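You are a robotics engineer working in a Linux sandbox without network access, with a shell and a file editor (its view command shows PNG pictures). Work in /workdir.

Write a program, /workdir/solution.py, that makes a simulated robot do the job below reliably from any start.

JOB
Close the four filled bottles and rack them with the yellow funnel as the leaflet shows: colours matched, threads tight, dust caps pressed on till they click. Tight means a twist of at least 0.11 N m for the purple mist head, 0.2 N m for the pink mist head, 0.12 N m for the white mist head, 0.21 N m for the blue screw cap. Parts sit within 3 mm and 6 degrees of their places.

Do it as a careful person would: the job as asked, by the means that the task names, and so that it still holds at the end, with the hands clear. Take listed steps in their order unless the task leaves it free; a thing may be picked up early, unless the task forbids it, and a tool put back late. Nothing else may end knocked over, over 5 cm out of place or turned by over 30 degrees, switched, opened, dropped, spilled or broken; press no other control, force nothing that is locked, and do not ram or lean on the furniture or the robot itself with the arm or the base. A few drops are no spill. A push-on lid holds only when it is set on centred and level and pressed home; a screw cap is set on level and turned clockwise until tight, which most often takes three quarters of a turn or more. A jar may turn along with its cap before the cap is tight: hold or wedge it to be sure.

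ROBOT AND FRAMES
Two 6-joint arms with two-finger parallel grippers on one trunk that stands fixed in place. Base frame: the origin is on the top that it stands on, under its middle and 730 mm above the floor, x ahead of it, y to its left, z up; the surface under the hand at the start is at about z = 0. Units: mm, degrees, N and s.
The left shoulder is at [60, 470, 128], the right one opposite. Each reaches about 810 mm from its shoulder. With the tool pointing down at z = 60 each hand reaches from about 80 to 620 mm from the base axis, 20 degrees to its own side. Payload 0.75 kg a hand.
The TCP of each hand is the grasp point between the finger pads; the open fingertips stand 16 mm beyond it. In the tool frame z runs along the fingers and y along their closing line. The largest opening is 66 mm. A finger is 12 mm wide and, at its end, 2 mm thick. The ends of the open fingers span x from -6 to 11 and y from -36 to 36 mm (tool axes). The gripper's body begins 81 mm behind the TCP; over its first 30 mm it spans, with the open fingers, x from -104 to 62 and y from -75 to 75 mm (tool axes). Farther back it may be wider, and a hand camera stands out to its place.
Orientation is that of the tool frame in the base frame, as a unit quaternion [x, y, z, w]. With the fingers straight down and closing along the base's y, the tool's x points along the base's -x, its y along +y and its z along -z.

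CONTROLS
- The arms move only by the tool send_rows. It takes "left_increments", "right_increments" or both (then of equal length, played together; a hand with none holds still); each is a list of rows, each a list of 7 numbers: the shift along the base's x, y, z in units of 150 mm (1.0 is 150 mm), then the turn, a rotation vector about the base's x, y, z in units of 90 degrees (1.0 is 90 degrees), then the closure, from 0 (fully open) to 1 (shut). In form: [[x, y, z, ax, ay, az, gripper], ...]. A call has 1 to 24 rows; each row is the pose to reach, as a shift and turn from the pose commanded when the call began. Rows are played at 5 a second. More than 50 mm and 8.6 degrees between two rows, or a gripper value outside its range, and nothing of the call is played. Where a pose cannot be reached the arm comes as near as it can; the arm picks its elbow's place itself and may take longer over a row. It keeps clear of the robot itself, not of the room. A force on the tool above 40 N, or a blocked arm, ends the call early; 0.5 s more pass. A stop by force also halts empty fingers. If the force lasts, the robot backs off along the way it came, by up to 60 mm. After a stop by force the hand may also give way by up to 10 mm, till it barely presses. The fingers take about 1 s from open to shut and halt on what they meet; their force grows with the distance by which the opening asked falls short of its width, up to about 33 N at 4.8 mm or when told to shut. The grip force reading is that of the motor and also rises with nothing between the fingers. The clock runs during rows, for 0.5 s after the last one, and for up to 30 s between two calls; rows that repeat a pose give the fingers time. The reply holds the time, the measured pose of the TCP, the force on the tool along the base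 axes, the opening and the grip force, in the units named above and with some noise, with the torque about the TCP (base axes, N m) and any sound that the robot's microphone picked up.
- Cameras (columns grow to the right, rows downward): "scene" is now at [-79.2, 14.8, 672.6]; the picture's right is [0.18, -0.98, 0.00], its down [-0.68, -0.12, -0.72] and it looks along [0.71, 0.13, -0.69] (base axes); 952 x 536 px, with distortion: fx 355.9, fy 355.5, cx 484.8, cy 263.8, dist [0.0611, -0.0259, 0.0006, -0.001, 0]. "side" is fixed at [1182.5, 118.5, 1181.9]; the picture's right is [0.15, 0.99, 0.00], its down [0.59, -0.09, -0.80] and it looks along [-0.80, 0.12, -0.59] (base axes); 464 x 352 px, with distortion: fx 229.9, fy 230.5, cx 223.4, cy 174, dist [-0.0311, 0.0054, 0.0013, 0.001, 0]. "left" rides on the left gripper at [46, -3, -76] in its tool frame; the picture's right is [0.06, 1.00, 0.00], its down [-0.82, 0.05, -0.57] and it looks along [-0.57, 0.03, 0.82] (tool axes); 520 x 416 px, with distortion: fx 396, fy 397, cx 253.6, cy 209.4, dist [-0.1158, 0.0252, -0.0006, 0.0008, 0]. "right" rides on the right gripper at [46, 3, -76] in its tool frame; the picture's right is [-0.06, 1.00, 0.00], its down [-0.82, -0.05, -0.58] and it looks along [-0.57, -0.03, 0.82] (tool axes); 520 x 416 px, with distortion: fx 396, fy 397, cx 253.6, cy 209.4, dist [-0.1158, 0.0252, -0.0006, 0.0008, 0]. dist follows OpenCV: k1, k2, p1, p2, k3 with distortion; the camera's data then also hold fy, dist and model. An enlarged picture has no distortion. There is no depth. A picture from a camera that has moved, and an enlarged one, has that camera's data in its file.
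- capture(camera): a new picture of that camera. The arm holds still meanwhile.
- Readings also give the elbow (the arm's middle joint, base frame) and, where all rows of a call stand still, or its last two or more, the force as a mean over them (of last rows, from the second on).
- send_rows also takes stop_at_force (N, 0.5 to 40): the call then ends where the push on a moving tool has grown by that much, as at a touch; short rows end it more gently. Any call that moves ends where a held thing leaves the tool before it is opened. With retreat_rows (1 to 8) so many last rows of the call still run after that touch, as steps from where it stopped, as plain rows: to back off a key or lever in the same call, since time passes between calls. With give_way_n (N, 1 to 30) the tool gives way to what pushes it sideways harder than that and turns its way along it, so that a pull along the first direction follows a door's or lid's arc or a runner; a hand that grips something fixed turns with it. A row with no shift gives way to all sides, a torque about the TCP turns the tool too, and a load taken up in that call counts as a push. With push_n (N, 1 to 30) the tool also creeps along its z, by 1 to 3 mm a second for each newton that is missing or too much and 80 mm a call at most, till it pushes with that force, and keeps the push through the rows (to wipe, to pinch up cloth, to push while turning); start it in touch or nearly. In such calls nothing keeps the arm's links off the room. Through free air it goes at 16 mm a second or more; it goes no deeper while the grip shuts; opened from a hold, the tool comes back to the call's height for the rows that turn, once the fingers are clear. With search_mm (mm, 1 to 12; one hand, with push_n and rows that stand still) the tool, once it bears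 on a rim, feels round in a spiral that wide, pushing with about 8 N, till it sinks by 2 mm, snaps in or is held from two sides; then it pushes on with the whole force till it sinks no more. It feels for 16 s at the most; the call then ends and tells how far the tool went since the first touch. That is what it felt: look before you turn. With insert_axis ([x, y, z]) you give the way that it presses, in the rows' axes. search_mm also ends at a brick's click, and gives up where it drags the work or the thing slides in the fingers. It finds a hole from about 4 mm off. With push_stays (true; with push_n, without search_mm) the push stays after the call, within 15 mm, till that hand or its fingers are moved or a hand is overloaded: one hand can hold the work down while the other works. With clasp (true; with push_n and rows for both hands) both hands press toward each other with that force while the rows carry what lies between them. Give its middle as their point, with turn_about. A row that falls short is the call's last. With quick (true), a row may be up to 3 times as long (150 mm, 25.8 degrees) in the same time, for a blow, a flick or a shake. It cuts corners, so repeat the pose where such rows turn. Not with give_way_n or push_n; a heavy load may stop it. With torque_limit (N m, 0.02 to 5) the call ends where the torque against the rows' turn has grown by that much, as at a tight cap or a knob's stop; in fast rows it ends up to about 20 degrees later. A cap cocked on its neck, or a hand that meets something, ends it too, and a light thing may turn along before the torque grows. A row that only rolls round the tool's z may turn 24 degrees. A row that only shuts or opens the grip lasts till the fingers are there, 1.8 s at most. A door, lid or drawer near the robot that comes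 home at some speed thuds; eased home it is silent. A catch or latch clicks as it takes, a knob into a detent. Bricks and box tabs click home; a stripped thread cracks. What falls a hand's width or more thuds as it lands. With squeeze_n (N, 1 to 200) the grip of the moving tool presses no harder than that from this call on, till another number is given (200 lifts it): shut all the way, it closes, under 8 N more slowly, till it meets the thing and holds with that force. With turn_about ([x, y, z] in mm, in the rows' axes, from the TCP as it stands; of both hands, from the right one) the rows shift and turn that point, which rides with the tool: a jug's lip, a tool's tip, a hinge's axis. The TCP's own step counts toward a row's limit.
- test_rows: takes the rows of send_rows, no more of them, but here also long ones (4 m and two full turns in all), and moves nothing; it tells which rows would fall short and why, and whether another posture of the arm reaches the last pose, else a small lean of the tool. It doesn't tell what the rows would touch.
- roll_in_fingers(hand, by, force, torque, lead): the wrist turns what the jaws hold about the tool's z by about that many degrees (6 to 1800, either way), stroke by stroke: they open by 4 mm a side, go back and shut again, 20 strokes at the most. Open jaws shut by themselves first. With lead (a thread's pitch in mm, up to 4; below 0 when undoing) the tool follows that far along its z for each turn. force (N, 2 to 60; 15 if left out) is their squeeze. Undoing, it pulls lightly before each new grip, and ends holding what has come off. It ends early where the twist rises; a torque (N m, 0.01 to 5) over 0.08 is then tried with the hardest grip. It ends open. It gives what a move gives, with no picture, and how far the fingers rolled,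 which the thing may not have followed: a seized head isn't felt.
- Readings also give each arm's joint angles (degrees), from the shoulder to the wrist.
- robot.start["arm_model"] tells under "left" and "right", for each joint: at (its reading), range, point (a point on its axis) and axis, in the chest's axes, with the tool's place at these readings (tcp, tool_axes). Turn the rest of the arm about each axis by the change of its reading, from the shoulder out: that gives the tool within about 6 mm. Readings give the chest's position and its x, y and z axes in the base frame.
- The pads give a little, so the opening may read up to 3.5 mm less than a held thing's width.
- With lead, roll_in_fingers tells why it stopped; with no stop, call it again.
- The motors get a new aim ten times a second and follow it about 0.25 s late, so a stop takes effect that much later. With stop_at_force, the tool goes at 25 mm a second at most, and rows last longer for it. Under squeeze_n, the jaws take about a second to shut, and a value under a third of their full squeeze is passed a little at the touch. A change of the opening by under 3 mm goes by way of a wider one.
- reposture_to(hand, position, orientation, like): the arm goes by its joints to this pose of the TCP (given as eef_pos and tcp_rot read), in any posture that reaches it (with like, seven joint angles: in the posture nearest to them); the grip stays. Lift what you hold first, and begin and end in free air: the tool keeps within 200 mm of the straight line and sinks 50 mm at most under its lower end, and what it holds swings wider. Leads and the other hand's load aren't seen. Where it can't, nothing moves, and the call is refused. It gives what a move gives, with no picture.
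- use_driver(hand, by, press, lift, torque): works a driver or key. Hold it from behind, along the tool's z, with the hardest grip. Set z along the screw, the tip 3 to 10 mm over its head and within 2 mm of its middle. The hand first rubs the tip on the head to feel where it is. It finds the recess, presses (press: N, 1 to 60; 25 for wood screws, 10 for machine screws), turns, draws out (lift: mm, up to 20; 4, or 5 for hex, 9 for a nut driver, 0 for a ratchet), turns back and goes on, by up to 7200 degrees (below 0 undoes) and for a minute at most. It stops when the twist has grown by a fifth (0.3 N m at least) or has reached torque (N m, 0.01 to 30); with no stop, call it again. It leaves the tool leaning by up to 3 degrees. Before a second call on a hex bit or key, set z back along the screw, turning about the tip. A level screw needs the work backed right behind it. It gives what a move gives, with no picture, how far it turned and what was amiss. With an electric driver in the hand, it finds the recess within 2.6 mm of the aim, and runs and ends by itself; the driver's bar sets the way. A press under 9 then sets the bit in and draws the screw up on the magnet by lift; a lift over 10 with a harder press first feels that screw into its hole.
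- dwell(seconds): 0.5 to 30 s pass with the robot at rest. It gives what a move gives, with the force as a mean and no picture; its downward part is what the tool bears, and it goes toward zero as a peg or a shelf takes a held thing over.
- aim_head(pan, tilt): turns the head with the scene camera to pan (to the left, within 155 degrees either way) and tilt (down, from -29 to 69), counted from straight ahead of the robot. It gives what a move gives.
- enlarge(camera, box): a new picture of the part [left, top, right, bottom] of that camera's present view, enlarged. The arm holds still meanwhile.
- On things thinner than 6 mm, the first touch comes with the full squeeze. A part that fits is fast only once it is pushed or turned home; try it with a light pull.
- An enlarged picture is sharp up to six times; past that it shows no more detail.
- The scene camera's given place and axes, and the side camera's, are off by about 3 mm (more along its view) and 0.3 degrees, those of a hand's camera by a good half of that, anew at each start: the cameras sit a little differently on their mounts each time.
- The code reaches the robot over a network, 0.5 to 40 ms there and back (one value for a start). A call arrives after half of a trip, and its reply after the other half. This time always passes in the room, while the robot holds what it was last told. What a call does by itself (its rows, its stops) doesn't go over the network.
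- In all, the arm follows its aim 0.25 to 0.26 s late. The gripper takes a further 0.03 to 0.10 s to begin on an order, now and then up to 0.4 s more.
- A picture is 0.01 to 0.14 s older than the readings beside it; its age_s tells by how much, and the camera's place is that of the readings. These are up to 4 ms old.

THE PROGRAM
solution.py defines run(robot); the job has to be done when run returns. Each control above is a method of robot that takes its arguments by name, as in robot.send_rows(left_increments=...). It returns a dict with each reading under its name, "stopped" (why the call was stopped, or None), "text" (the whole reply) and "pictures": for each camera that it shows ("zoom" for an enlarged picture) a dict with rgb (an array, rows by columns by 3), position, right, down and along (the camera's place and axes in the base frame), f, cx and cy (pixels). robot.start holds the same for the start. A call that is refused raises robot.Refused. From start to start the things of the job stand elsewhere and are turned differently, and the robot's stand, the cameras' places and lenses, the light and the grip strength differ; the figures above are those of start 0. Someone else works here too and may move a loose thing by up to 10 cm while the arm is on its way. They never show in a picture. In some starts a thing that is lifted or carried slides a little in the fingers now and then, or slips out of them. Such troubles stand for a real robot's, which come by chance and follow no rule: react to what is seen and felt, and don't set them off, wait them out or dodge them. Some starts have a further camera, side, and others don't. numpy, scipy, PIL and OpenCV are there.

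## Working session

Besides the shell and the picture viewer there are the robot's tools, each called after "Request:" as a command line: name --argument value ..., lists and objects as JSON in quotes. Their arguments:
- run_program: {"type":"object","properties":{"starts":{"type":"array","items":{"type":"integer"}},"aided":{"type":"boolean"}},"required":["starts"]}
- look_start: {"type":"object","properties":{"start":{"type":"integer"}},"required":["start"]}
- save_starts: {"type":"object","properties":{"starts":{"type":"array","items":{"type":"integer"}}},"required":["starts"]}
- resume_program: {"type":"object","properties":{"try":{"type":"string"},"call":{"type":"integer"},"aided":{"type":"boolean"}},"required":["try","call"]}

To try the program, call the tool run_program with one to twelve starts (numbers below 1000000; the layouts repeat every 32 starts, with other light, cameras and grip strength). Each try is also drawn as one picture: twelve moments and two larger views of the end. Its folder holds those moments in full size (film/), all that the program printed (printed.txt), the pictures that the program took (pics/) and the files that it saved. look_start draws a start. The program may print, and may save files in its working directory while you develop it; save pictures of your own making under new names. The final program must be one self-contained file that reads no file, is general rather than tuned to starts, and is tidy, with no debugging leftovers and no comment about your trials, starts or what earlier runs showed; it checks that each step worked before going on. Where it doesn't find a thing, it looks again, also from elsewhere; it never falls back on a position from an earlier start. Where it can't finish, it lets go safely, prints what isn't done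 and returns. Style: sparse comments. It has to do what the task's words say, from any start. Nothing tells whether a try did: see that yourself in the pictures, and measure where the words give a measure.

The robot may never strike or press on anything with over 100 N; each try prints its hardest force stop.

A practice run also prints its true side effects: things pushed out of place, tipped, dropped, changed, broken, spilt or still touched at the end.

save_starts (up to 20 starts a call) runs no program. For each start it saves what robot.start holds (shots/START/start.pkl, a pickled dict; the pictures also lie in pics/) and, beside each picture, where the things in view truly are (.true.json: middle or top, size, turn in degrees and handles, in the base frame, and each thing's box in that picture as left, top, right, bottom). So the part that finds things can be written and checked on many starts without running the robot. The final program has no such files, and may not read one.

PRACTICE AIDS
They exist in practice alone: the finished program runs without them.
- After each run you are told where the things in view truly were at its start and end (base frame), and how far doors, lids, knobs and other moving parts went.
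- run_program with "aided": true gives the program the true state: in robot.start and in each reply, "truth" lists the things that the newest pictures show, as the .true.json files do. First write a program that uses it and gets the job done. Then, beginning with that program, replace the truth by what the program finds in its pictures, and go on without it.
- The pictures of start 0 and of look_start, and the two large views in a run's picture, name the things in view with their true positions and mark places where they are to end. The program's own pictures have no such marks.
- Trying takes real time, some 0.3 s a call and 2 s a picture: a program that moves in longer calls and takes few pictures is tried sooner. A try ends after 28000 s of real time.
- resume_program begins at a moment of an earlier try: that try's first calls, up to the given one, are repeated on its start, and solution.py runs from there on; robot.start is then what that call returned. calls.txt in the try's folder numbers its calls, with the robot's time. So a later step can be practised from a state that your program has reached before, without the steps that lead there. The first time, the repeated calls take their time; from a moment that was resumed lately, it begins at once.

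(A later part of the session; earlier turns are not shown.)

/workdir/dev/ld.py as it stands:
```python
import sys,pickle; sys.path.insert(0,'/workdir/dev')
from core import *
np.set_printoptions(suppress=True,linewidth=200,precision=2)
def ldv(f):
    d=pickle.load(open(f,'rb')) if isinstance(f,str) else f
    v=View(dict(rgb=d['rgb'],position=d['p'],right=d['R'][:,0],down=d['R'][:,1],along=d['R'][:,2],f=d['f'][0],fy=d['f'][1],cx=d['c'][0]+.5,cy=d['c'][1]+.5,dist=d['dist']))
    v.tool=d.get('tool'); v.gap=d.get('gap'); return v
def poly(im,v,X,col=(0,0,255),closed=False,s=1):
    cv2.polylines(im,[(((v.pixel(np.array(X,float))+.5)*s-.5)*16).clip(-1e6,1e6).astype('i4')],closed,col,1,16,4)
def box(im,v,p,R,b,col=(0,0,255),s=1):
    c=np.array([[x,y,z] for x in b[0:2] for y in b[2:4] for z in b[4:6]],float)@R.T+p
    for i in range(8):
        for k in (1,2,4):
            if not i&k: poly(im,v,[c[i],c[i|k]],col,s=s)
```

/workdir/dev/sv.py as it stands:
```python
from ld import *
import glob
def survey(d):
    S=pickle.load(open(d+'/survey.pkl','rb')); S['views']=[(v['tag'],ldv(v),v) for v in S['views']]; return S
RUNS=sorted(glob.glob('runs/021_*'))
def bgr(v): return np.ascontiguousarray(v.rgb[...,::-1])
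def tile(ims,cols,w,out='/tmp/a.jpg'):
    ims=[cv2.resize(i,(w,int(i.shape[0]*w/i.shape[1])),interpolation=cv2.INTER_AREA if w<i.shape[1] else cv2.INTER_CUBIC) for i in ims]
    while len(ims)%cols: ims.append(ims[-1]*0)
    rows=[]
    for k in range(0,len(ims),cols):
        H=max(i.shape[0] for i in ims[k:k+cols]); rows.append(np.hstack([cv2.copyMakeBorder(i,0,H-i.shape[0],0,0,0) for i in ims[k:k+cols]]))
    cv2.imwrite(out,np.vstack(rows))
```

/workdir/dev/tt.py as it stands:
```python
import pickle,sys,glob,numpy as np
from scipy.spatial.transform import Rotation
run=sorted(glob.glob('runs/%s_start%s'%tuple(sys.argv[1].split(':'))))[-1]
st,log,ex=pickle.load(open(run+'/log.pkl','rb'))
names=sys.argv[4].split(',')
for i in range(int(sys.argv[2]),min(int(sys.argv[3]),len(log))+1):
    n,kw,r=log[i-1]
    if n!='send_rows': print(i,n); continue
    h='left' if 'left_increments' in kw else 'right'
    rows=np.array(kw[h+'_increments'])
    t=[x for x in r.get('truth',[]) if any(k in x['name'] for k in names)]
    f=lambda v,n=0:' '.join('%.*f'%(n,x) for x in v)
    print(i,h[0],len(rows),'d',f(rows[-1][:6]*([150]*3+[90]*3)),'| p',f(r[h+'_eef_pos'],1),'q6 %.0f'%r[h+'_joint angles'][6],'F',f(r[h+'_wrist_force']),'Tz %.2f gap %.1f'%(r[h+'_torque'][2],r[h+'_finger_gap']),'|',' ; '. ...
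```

```bash
cd /workdir && (dmesg 2>/dev/null | tail -5); grep -h "HOOK\|stroke\|RECOVER\|DONE.*cap\|!!" runs/026_start131/out.txt runs/026_start150/out.txt | cut -c1-190
```

```text
182|446   HOOK 1 OK (3.6 0.3 3.7 F-2 b0) (3.6 -0.1 -0.8 F4 b0) (-4.6 0.2 -0.2 F3 b4) (-2.6 0.5 -5.3 F0 b2) (-1.3 0.8 -6.3 F-1 b0) [-1 -2 5] t0 y-59
190|465   stroke 330  [-0 0 0] t0 y-107 [-1 -1 2] t0 y-26
201|492   stroke 549 TIGHT [-0 0 0] t0 y-110 [-1 -1 0] t0 y125
231|560   HOOK 1 OK (3.8 2.6 4.7 F1 b0) (2.8 0.5 0.5 F0 b0) (-6.6 1.4 1.8 F3 b5) (-3.7 -0.5 -3.1 F-3 b2) (-1.3 0.1 -6.7 F0 b1) [-1 0 4] t1 y-60
239|580   stroke 329  [0 1 0] t0 y-23 [-1 1 2] t0 y-27
248|602   stroke 566 TIGHT [0 0 0] t0 y-50 [-1 0 0] t0 y103
279|673   HOOK 1 NO (2.4 0.3 4.3 F1 b0) (3.6 0.4 0.1 F1 b0) (-3.9 2.0 0.8 F3 b5) (-2.6 1.9 1.2 F8 b3) [0 4 13] t1 y-69
287|691   HOOK -1 NO (3.1 -1.2 2.9 F-2 b0) (4.2 -0.3 0.4 F-0 b0) (-4.6 -0.3 -0.4 F2 b3) (-0.8 -0.5 -2.5 F1 b1) [1 0 10] t1 y-69
294|708   HOOK 1 NO (3.4 1.1 3.6 F0 b0) (3.6 -0.8 0.1 F2 b0) (-3.7 0.2 1.0 F7 b5) (-3.2 0.9 1.1 F10 b4) [-1 3 13] t2 y-69
300|723   HOOK -1 NO (3.6 -0.5 4.0 F-1 b0) (4.8 -1.6 0.9 F3 b0) (-1.8 -1.0 2.2 F9 b5) (0.9 -1.0 1.7 F8 b2) [2 2 13] t2 y-69
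308|742   HOOK 1 OK (3.4 1.8 3.7 F-1 b0) (3.4 0.9 0.0 F8 b1) (-3.1 0.9 0.8 F4 b5) (-0.8 -0.7 -6.5 F-2 b1) (0.6 -0.8 -6.6 F-0 b0) [-1 0 5] t0 y-69
315|760   stroke 329  [0 0 0] t0 y160 [-0 0 2] t0 y-36
323|782   stroke 553 TIGHT [0 0 0] t0 y158 [-0 0 1] t0 y117
355|859   HOOK 1 OK (3.4 1.3 4.2 F-1 b0) (3.7 -0.9 0.1 F0 b0) (-5.4 -2.3 -3.0 F-0 b3) (-2.7 -1.1 -4.9 F2 b1) (-0.6 -1.5 -8.4 F3 b1) [0 1 4] t1 y-73
366|884   stroke 329  [-0 0 0] t0 y80 [-1 -1 1] t0 y-43
375|908   stroke 480 TIGHT [-2 -2 4] t2 y41 [-5 -5 4] t2 y162
380|916 DONE blue screw cap [-0 0 -0] t0 y104
412|998   !! heard: snap
417|1005 DONE purple dust cap [1 0 1] t0 y89
445|1074   !! heard: snap
450|1080 DONE pink dust cap [-1 0 1] t0 y-74
476|1145   !! heard: snap
480|1150 DONE white dust cap [0 0 1] t0 y84
189|486   HOOK 1 NO (3.4 1.1 2.3 F-2 b0) (4.3 2.0 -0.4 F1 b0) (-4.2 1.4 0.4 F4 b4) (-0.3 0.3 -0.0 F5 b2) [-1 -0 12] t1 y-59
196|503   HOOK -1 NO (2.1 0.4 3.6 F0 b0) (3.3 0.0 -1.0 F1 b0) (-3.9 0.4 -0.3 F4 b5) (-2.8 0.2 -0.2 F4 b4) [-0 2 12] t1 y-59
204|522   HOOK 1 OK (3.8 -0.8 3.4 F-3 b0) (4.0 -0.1 -1.0 F2 b0) (-4.2 1.2 -1.4 F-0 b4) (-1.4 0.5 -5.7 F1 b2) (0.1 -0.2 -7.9 F0 b1) [-1 -1 4] t1 y-58
215|546   stroke 329  [-0 0 0] t0 y49 [0 0 2] t0 y-27
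223|567   stroke 548 TIGHT [-0 0 0] t0 y48 [0 0 0] t0 y121
250|631   HOOK 1 NO (2.7 0.5 4.0 F1 b0) (3.9 -0.1 -0.7 F3 b0) (-3.5 0.5 0.2 F4 b5) (-2.8 0.5 0.5 F8 b4) [-1 3 13] t1 y-60
257|648   HOOK -1 OK (3.6 0.3 2.9 F-2 b0) (3.9 -0.4 -0.3 F2 b0) (-4.3 -0.2 0.4 F4 b4) (-1.9 -0.3 -4.0 F-0 b2) (-0.5 0.9 -6.8 F-3 b1) [-0 -0 4] t1 y-60
264|667   stroke 329  [0 -1 0] t0 y126 [-0 -0 2] t0 y-27
273|690   stroke 548 TIGHT [0 0 0] t0 y111 [-0 1 0] t0 y117
299|751   HOOK 1 NO (3.1 0.5 3.5 F0 b0) (3.3 0.4 -0.7 F5 b0) (-5.3 1.1 0.3 F4 b5) (-3.3 2.4 -0.3 F10 b4) [-1 5 13] t3 y-80
305|766   HOOK -1 NO (3.8 0.1 3.1 F-0 b0) (3.6 -0.9 -0.1 F6 b0) (-4.0 -0.5 1.1 F9 b5) (-0.1 -2.3 1.4 F12 b3) [1 1 12] t2 y-81
312|783   HOOK 1 NO (3.4 0.5 4.2 F-1 b0) (3.7 0.8 -0.8 F4 b0) (-4.4 1.8 0.5 F6 b5) (-2.5 2.5 0.9 F12 b4) [-1 3 13] t2 y-80
320|802   HOOK -1 OK (3.2 -1.3 4.2 F-0 b0) (2.9 0.2 -0.6 F4 b0) (-4.8 0.3 0.5 F4 b5) (-3.0 1.7 -5.5 F0 b3) (-0.3 0.5 -6.9 F-0 b1) [1 -0 4] t1 y-80
329|824   stroke 330  [-1 0 0] t0 y-75 [-1 1 2] t0 y-50
340|852   stroke 566 TIGHT [0 0 0] t0 y-77 [-0 1 0] t0 y98
370|927   HOOK 1 OK (4.3 -1.9 5.5 F4 b0) (3.3 -0.1 -0.8 F-0 b0) (-6.1 -0.5 0.1 F-0 b3) (-1.5 0.2 -5.9 F-0 b1) (0.0 0.1 -6.2 F1 b0) [-0 -0 7] t2 y-21
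381|953   stroke 329  [1 0 0] t0 y131 [1 1 1] t0 y9
390|974   stroke 447 TIGHT [-0 0 0] t0 y132 [-0 1 -0] t0 y-107
395|982 DONE blue screw cap [-0 0 -0] t0 y-107
398|991 RECOVER no hand can stand the purple dust cap up
422|1056   !! heard: snap
427|1062 DONE pink dust cap [0 0 1] t0 y48
454|1131   !! heard: snap
459|1138 DONE white dust cap [0 -1 1] t0 y160
459|1138 RECOVER no hand can stand the purple dust cap up
460|1145 RECOVER no hand can stand the purple dust cap up
460|1145 RECOVER no hand can stand the purple dust cap up
460|1145 RECOVER no hand can stand the purple dust cap up
460|1145 RECOVER no hand can stand the purple dust cap up
460|1145 RECOVER no hand can stand the purple dust cap up
460|1145 RECOVER no hand can stand the purple dust cap up
```

```bash
cd /workdir && grep -h "HOOK\|stroke\|RECOVER\|DONE.*cap\|!!\|ASIDE" runs/026_start134/out.txt | cut -c1-190; grep -h -A22 "PICK refill" runs/026_start134/out.txt | cut -c1-130 | head -30
```

```text
29|71 ASIDE pink dust cap to [325 -363 17] [-0.7 0.7 0.0]
50|133 ASIDE pink dust cap to [318 -355 8] [0.0 0.0 1.0]
245|621 RECOVER the refill bottle does not go onto its seat
341|834   HOOK 1 OK (4.1 -0.8 2.8 F-2 b0) (3.8 -0.2 -0.8 F2 b0) (-5.7 0.7 -0.4 F-1 b4) (-2.4 0.4 -5.2 F1 b2) (-0.7 -0.1 -7.3 F-2 b0) [-1 -1 4] t0 y-59
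349|853   stroke 329  [-0 -1 0] t0 y-93 [0 -2 2] t0 y-28
357|874   stroke 549 TIGHT [-0 1 0] t0 y-93 [0 0 0] t0 y120
387|942   HOOK 1 NO (4.1 -0.1 4.4 F-1 b0) (4.0 -0.3 -0.7 F-1 b0) (-3.8 2.1 0.1 F6 b5) (-3.7 2.8 -0.1 F11 b4) [1 5 12] t1 y-60
395|961   HOOK -1 NO (2.8 0.6 3.2 F0 b0) (4.4 -0.3 -0.5 F4 b0) (-2.8 -0.5 0.4 F6 b5) (0.9 -0.7 0.7 F9 b2) [-0 1 12] t1 y-60
401|976   HOOK 1 NO (3.6 0.4 3.9 F-2 b0) (3.6 1.0 -0.6 F1 b0) (-3.8 1.9 0.4 F8 b5) (-3.2 1.5 0.5 F9 b4) [-1 3 13] t1 y-60
407|992   HOOK -1 NO (3.3 0.2 3.5 F-2 b0) (4.3 -0.9 0.4 F2 b0) (-2.0 -1.7 1.3 F9 b5) (0.5 -1.3 1.2 F7 b3) [3 1 12] t1 y-60
415|1010   HOOK 1 OK (2.8 0.8 3.4 F1 b0) (3.9 0.4 -0.4 F1 b0) (-3.4 2.0 0.4 F3 b4) (-1.5 -0.3 -6.2 F-2 b2) (-0.6 0.2 -6.8 F3 b2) [-1 1 5] t2 y-60
422|1028   stroke 329  [0 0 0] t0 y127 [0 -0 3] t0 y-30
430|1049   stroke 556 TIGHT [0 -3 2] t4 y111 [0 -4 2] t4 y109
459|1118   HOOK 1 NO (3.6 -0.5 3.0 F-1 b0) (3.7 2.1 0.1 F6 b1) (-3.3 2.8 0.8 F11 b5) (-1.6 3.1 0.8 F10 b3) [1 4 12] t1 y-80
467|1136   HOOK -1 NO (3.9 1.9 2.9 F-3 b0) (3.5 -1.1 -0.6 F3 b0) (-3.3 -2.1 0.7 F8 b5) (-1.4 -1.8 0.8 F8 b3) [2 0 12] t1 y-81
475|1158   HOOK 1 NO (4.0 -0.7 2.2 F-3 b0) (4.2 0.7 -0.2 F2 b0) (-3.1 2.5 0.5 F5 b5) (-1.6 2.2 0.4 F6 b3) [0 2 13] t1 y-81
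482|1175   HOOK -1 OK (3.8 0.4 4.1 F-1 b0) (3.8 -1.2 0.1 F4 b0) (-3.0 -1.2 1.0 F9 b5) (-2.3 -0.4 -4.5 F0 b2) (-0.3 -0.3 -6.6 F-3 b0) [1 -0 5] t0 y-81
491|1197   stroke 329  [1 0 0] t0 y-57 [1 -0 2] t0 y-51
501|1224   stroke 562 TIGHT [0 1 0] t0 y-58 [-0 1 0] t0 y99
533|1302   HOOK 1 NO (3.1 -1.4 8.6 F3 b0) (3.7 0.5 -1.3 F1 b0) (-4.2 -0.1 -0.2 F6 b3) (-1.2 0.2 0.1 F7 b2) [-0 0 12] t1 y-9
540|1319   HOOK -1 NO (4.0 0.2 5.8 F-1 b0) (3.9 0.9 -1.5 F5 b0) (-5.0 1.4 0.0 F7 b4) (-1.3 0.5 0.5 F2 b2) [-2 1 14] t1 y-8
547|1335   HOOK 1 NO (4.5 -1.1 4.9 F0 b0) (3.5 -0.3 -1.6 F1 b0) (-3.8 -0.5 -0.3 F3 b3) (-0.3 -0.5 0.2 F4 b1) [-0 0 12] t1 y-9
555|1354   HOOK -1 NO (3.9 0.7 5.8 F-2 b0) (3.2 0.3 -1.5 F4 b0) (-5.7 0.3 0.2 F3 b4) (-1.4 0.2 0.8 F5 b2) [-0 1 12] t1 y-9
563|1374   HOOK 1 NO (3.3 -0.7 4.1 F-2 b0) (3.5 -0.5 -0.9 F1 b0) (-5.5 -1.2 0.5 F6 b5) (-2.6 -0.5 0.9 F3 b3) [2 1 13] t1 y-9
571|1393   HOOK -1 NO (4.0 1.0 6.5 F-0 b0) (3.8 -0.0 -1.3 F2 b0) (-6.0 0.8 0.3 F2 b5) (-1.8 0.1 0.6 F-1 b3) [-3 -0 13] t1 y-9
577|1407   HOOK 1 NO (3.1 -0.3 5.4 F-2 b0) (3.8 -0.5 -0.9 F4 b0) (-4.4 -1.1 -0.3 F4 b4) (-2.2 0.0 0.4 F2 b3) [3 -0 12] t1 y-9
584|1425   HOOK -1 NO (2.6 -0.8 2.2 F0 b0) (4.7 -0.2 -1.7 F4 b0) (-4.6 0.1 0.4 F5 b4) (0.6 0.3 0.6 F5 b2) [-0 1 13] t1 y-9
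586|1427 RECOVER the blue screw cap does not go onto its seat
618|1503   HOOK 1 OK (1.7 -0.6 3.9 F1 b0) (3.9 1.2 -0.8 F-1 b0) (-5.3 1.5 0.3 F2 b2) (-1.6 1.7 -3.0 F1 b1) (0.6 0.8 -4.9 F-2 b0) [-0 1 8] t0 y-33
627|1524   stroke 329  [1 0 0] t0 y-168 [-0 0 1] t0 y-1
636|1545   stroke 445 TIGHT [-0 -1 0] t0 y-167 [-1 -1 -0] t0 y-117
641|1553 DONE blue screw cap [-0 -1 -0] t0 y-117
671|1625   !! heard: snap
157|412 PICK refill bottle [493 -13 0] [0.0 0.0 1.0] left tilt -30 low 66.0 skew 0 cost 21 w1711
162|430   fit v50 0.11*0.65 moved [-0.9 1.1 -0.1] e[-0 1 0] t0/0
169|453   shut gap 52.9 F[-5 5 -0]
171|456   grip v51 0.12*0.72 gap 52.9 dmid [-1.0 -0.8 1.3] daxis 0.4 e[-0 -2 -1] t0/0
175|464   grip v53 0.14*0.78 gap 52.9 dmid [0.2 0.7 -1.5] daxis 0.8 e[-0 -0 2] t1/0
182|483   lower from [0.4 -0.2 27.0] to [-2.7 -6.8 17.1] F [2 -8 10]
184|486   grip v54 0.15*0.85 gap 52.0 dmid [-0.6 0.0 -0.9] daxis 0.2 e[-0 -0 2] t1/3
189|498   lower from [-0.2 -0.5 27.7] to [-3.0 -5.4 18.8] F [-2 -3 7]
191|501   grip v55 0.14*0.83 gap 51.7 dmid [-1.2 0.3 -0.8] daxis 1.2 e[-1 -1 4] t2/7
198|518   lower from [1.3 -1.2 27.2] to [-2.7 -5.3 19.1] F [-1 -7 8]
200|521   grip v56 0.14*0.81 gap 51.6 dmid [-0.4 0.1 -0.1] daxis 0.3 e[-0 -2 3] t1/5
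207|538   lower from [0.6 0.3 27.2] to [-6.5 -8.1 18.9] F [-4 -2 11]
209|541   grip v57 0.14*0.54 gap 51.6 dmid [1.2 -0.1 -0.1] daxis 0.0 e[0 -2 1] t1/12
216|558   lower from [-0.7 -0.5 28.0] to [-3.4 -6.6 19.7] F [-4 -2 6]
218|561   grip v58 0.13*0.70 ALT(0.51) gap 51.6 dmid [3.2 -0.1 -4.2] daxis 20.9 e[-1 -4 2] t21/16
225|578   lower from [-1.6 2.1 24.9] to [-0.5 -3.1 22.1] F [-2 8 16]
227|581   grip v59 0.15*0.60 gap 51.6 dmid [-1.4 -1.0 -1.3] daxis 0.3 e[-2 -3 3] t1/1
234|598   lower from [0.4 1.0 26.6] to [-4.3 -4.4 21.5] F [-6 8 13]
236|601   grip v60 0.15*0.77 gap 51.7 dmid [1.2 0.1 -0.1] daxis 0.5 e[-2 -2 2] t1/3
243|618   lower from [0.6 -0.6 27.7] to [-4.0 -5.2 18.8] F [-6 -1 9]
245|621   grip v61 0.15*0.51 gap 51.7 dmid [-0.7 0.0 -1.5] daxis 0.9 e[-2 -3 2] t1/6
245|621 RECOVER the refill bottle does not go onto its seat
250|630   v63 weak landmark fit 15/22 0.39
--
254|643 PICK refill bottle [494 -12 3] [0.0 0.0 1.0] left tilt -30 low 66.0 skew 0 cost 21 w2132
258|650   fit v65 0.10*0.59 moved [1.5 7.8 -0.1] e[-1 1 3] t0/0
266|670   shut gap 51.6 F[2 -3 1]
268|673   grip v66 0.11*0.79 gap 51.6 dmid [-0.7 0.1 1.2] daxis 0.3 e[-1 -1 3] t1/1
272|680   grip v68 0.26*0.74 gap 51.6 dmid [-0.6 0.2 0.5] daxis 0.5 e[-0 -1 1] t0/1
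279|698   lower from [-0.5 0.2 28.0] to [-0.9 -0.8 1.9] F [2 -5 2]
```

```bash
cd /workdir && ./py dev/tt.py 026:134 172 191 "refill" | cut -c1-170; grep -n "purple dust" runs/026_start150/out.txt | head -8 | cut -c1-150; ./py dev/vv.py 3 026:134:52,53,54,55,68 026:150:13
```

```text
172 l 9 d -282 -58 56 0 -3 -60 | p 216.4 -66.4 169.0 q6 -63 F 4 -10 -1 Tz 0.08 gap 52.9 | ref 218 -64 150 t1 y-141.0 
173 l 4 d 3 -4 -44 1 -0 1 | p 215.9 -68.1 134.8 q6 -66 F 3 -4 -1 Tz -0.04 gap 52.9 | ref 217 -66 116 t0 y-140.0 
174 enlarge
175 capture
176 l 4 d -2 1 -12 1 -0 -0 | p 213.9 -66.3 121.4 q6 -66 F -0 2 -3 Tz 0.07 gap 52.9 | ref 215 -64 103 t1 y-140.0 
177 l 3 d -0 -1 1 -0 0 -0 | p 214.1 -67.8 123.7 q6 -66 F 0 -1 -2 Tz 0.08 gap 52.9 | ref 215 -65 105 t1 y-141.0 
178 l 3 d -0 1 -1 0 0 -0 | p 213.7 -66.4 122.1 q6 -66 F -0 1 -3 Tz 0.10 gap 52.9 | ref 214 -64 104 t1 y-141.0 
179 l 3 d -0 1 -1 0 0 -0 | p 213.7 -66.4 122.3 q6 -66 F 3 -5 -0 Tz -0.07 gap 52.9 | ref 214 -64 104 t1 y-141.0 
180 l 3 d 0 -1 1 -0 0 0 | p 213.9 -67.3 121.9 q6 -66 F 3 -5 -1 Tz 0.02 gap 52.9 | ref 214 -65 104 t1 y-140.0 
181 l 6 d -1 1 -11 0 -0 -0 | p 212.6 -67.1 115.7 q6 -67 F 2 -4 3 Tz -0.08 gap 52.9 | ref 213 -64 97 t2 y-141.0 
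182 l 7 d 1 -1 -21 0 0 0 | p 211.2 -73.8 112.1 q6 -68 F 2 -8 10 Tz 0.04 gap 52.1 | ref 212 -72 94 t8 y-138.0 
183 l 8 d -1 1 38 -0 0 -0 | p 213.2 -65.2 127.0 q6 -65 F -1 1 -2 Tz 0.00 gap 52.0 | ref 214 -63 109 t3 y-138.0 
184 capture
185 l 4 d 1 -2 -6 -1 -0 -0 | p 214.5 -67.6 121.2 q6 -66 F 4 -7 0 Tz -0.07 gap 52.0 | ref 215 -65 103 t2 y-138.0 
186 l 3 d -0 1 -0 0 0 0 | p 213.7 -66.5 120.8 q6 -66 F -1 3 -3 Tz 0.06 gap 52.0 | ref 214 -64 103 t2 y-138.0 
187 l 3 d -0 -0 0 -0 -0 -0 | p 213.5 -67.4 121.4 q6 -66 F 3 -5 -1 Tz -0.01 gap 52.0 | ref 214 -65 103 t2 y-138.0 
188 l 6 d 0 0 -11 -0 -0 0 | p 212.9 -67.9 114.7 q6 -67 F -1 -0 -0 Tz 0.11 gap 52.3 | ref 213 -66 97 t3 y-138.0 
189 l 7 d 1 0 -21 1 -0 -0 | p 211.2 -72.1 112.5 q6 -68 F -2 -3 7 Tz 0.13 gap 51.7 | ref 212 -70 95 t7 y-137.0 
190 l 8 d -1 1 38 -0 0 -0 | p 212.6 -65.0 127.9 q6 -66 F 0 -0 -2 Tz -0.07 gap 51.7 | ref 214 -63 110 t7 y-137.0 
191 capture
147:398|991  ends purple dust cap v93 FLIP [0.0 0.0 -1.0] [0.01 0.00 0.22 1.00] e[0 -1 -0] t180/0
148:398|991 RECOVER no hand can stand the purple dust cap up
180:459|1138 RECOVER no hand can stand the purple dust cap up
181:460|1145 RECOVER no hand can stand the purple dust cap up
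182:460|1145 RECOVER no hand can stand the purple dust cap up
183:460|1145 RECOVER no hand can stand the purple dust cap up
184:460|1145 RECOVER no hand can stand the purple dust cap up
185:460|1145 RECOVER no hand can stand the purple dust cap up
```

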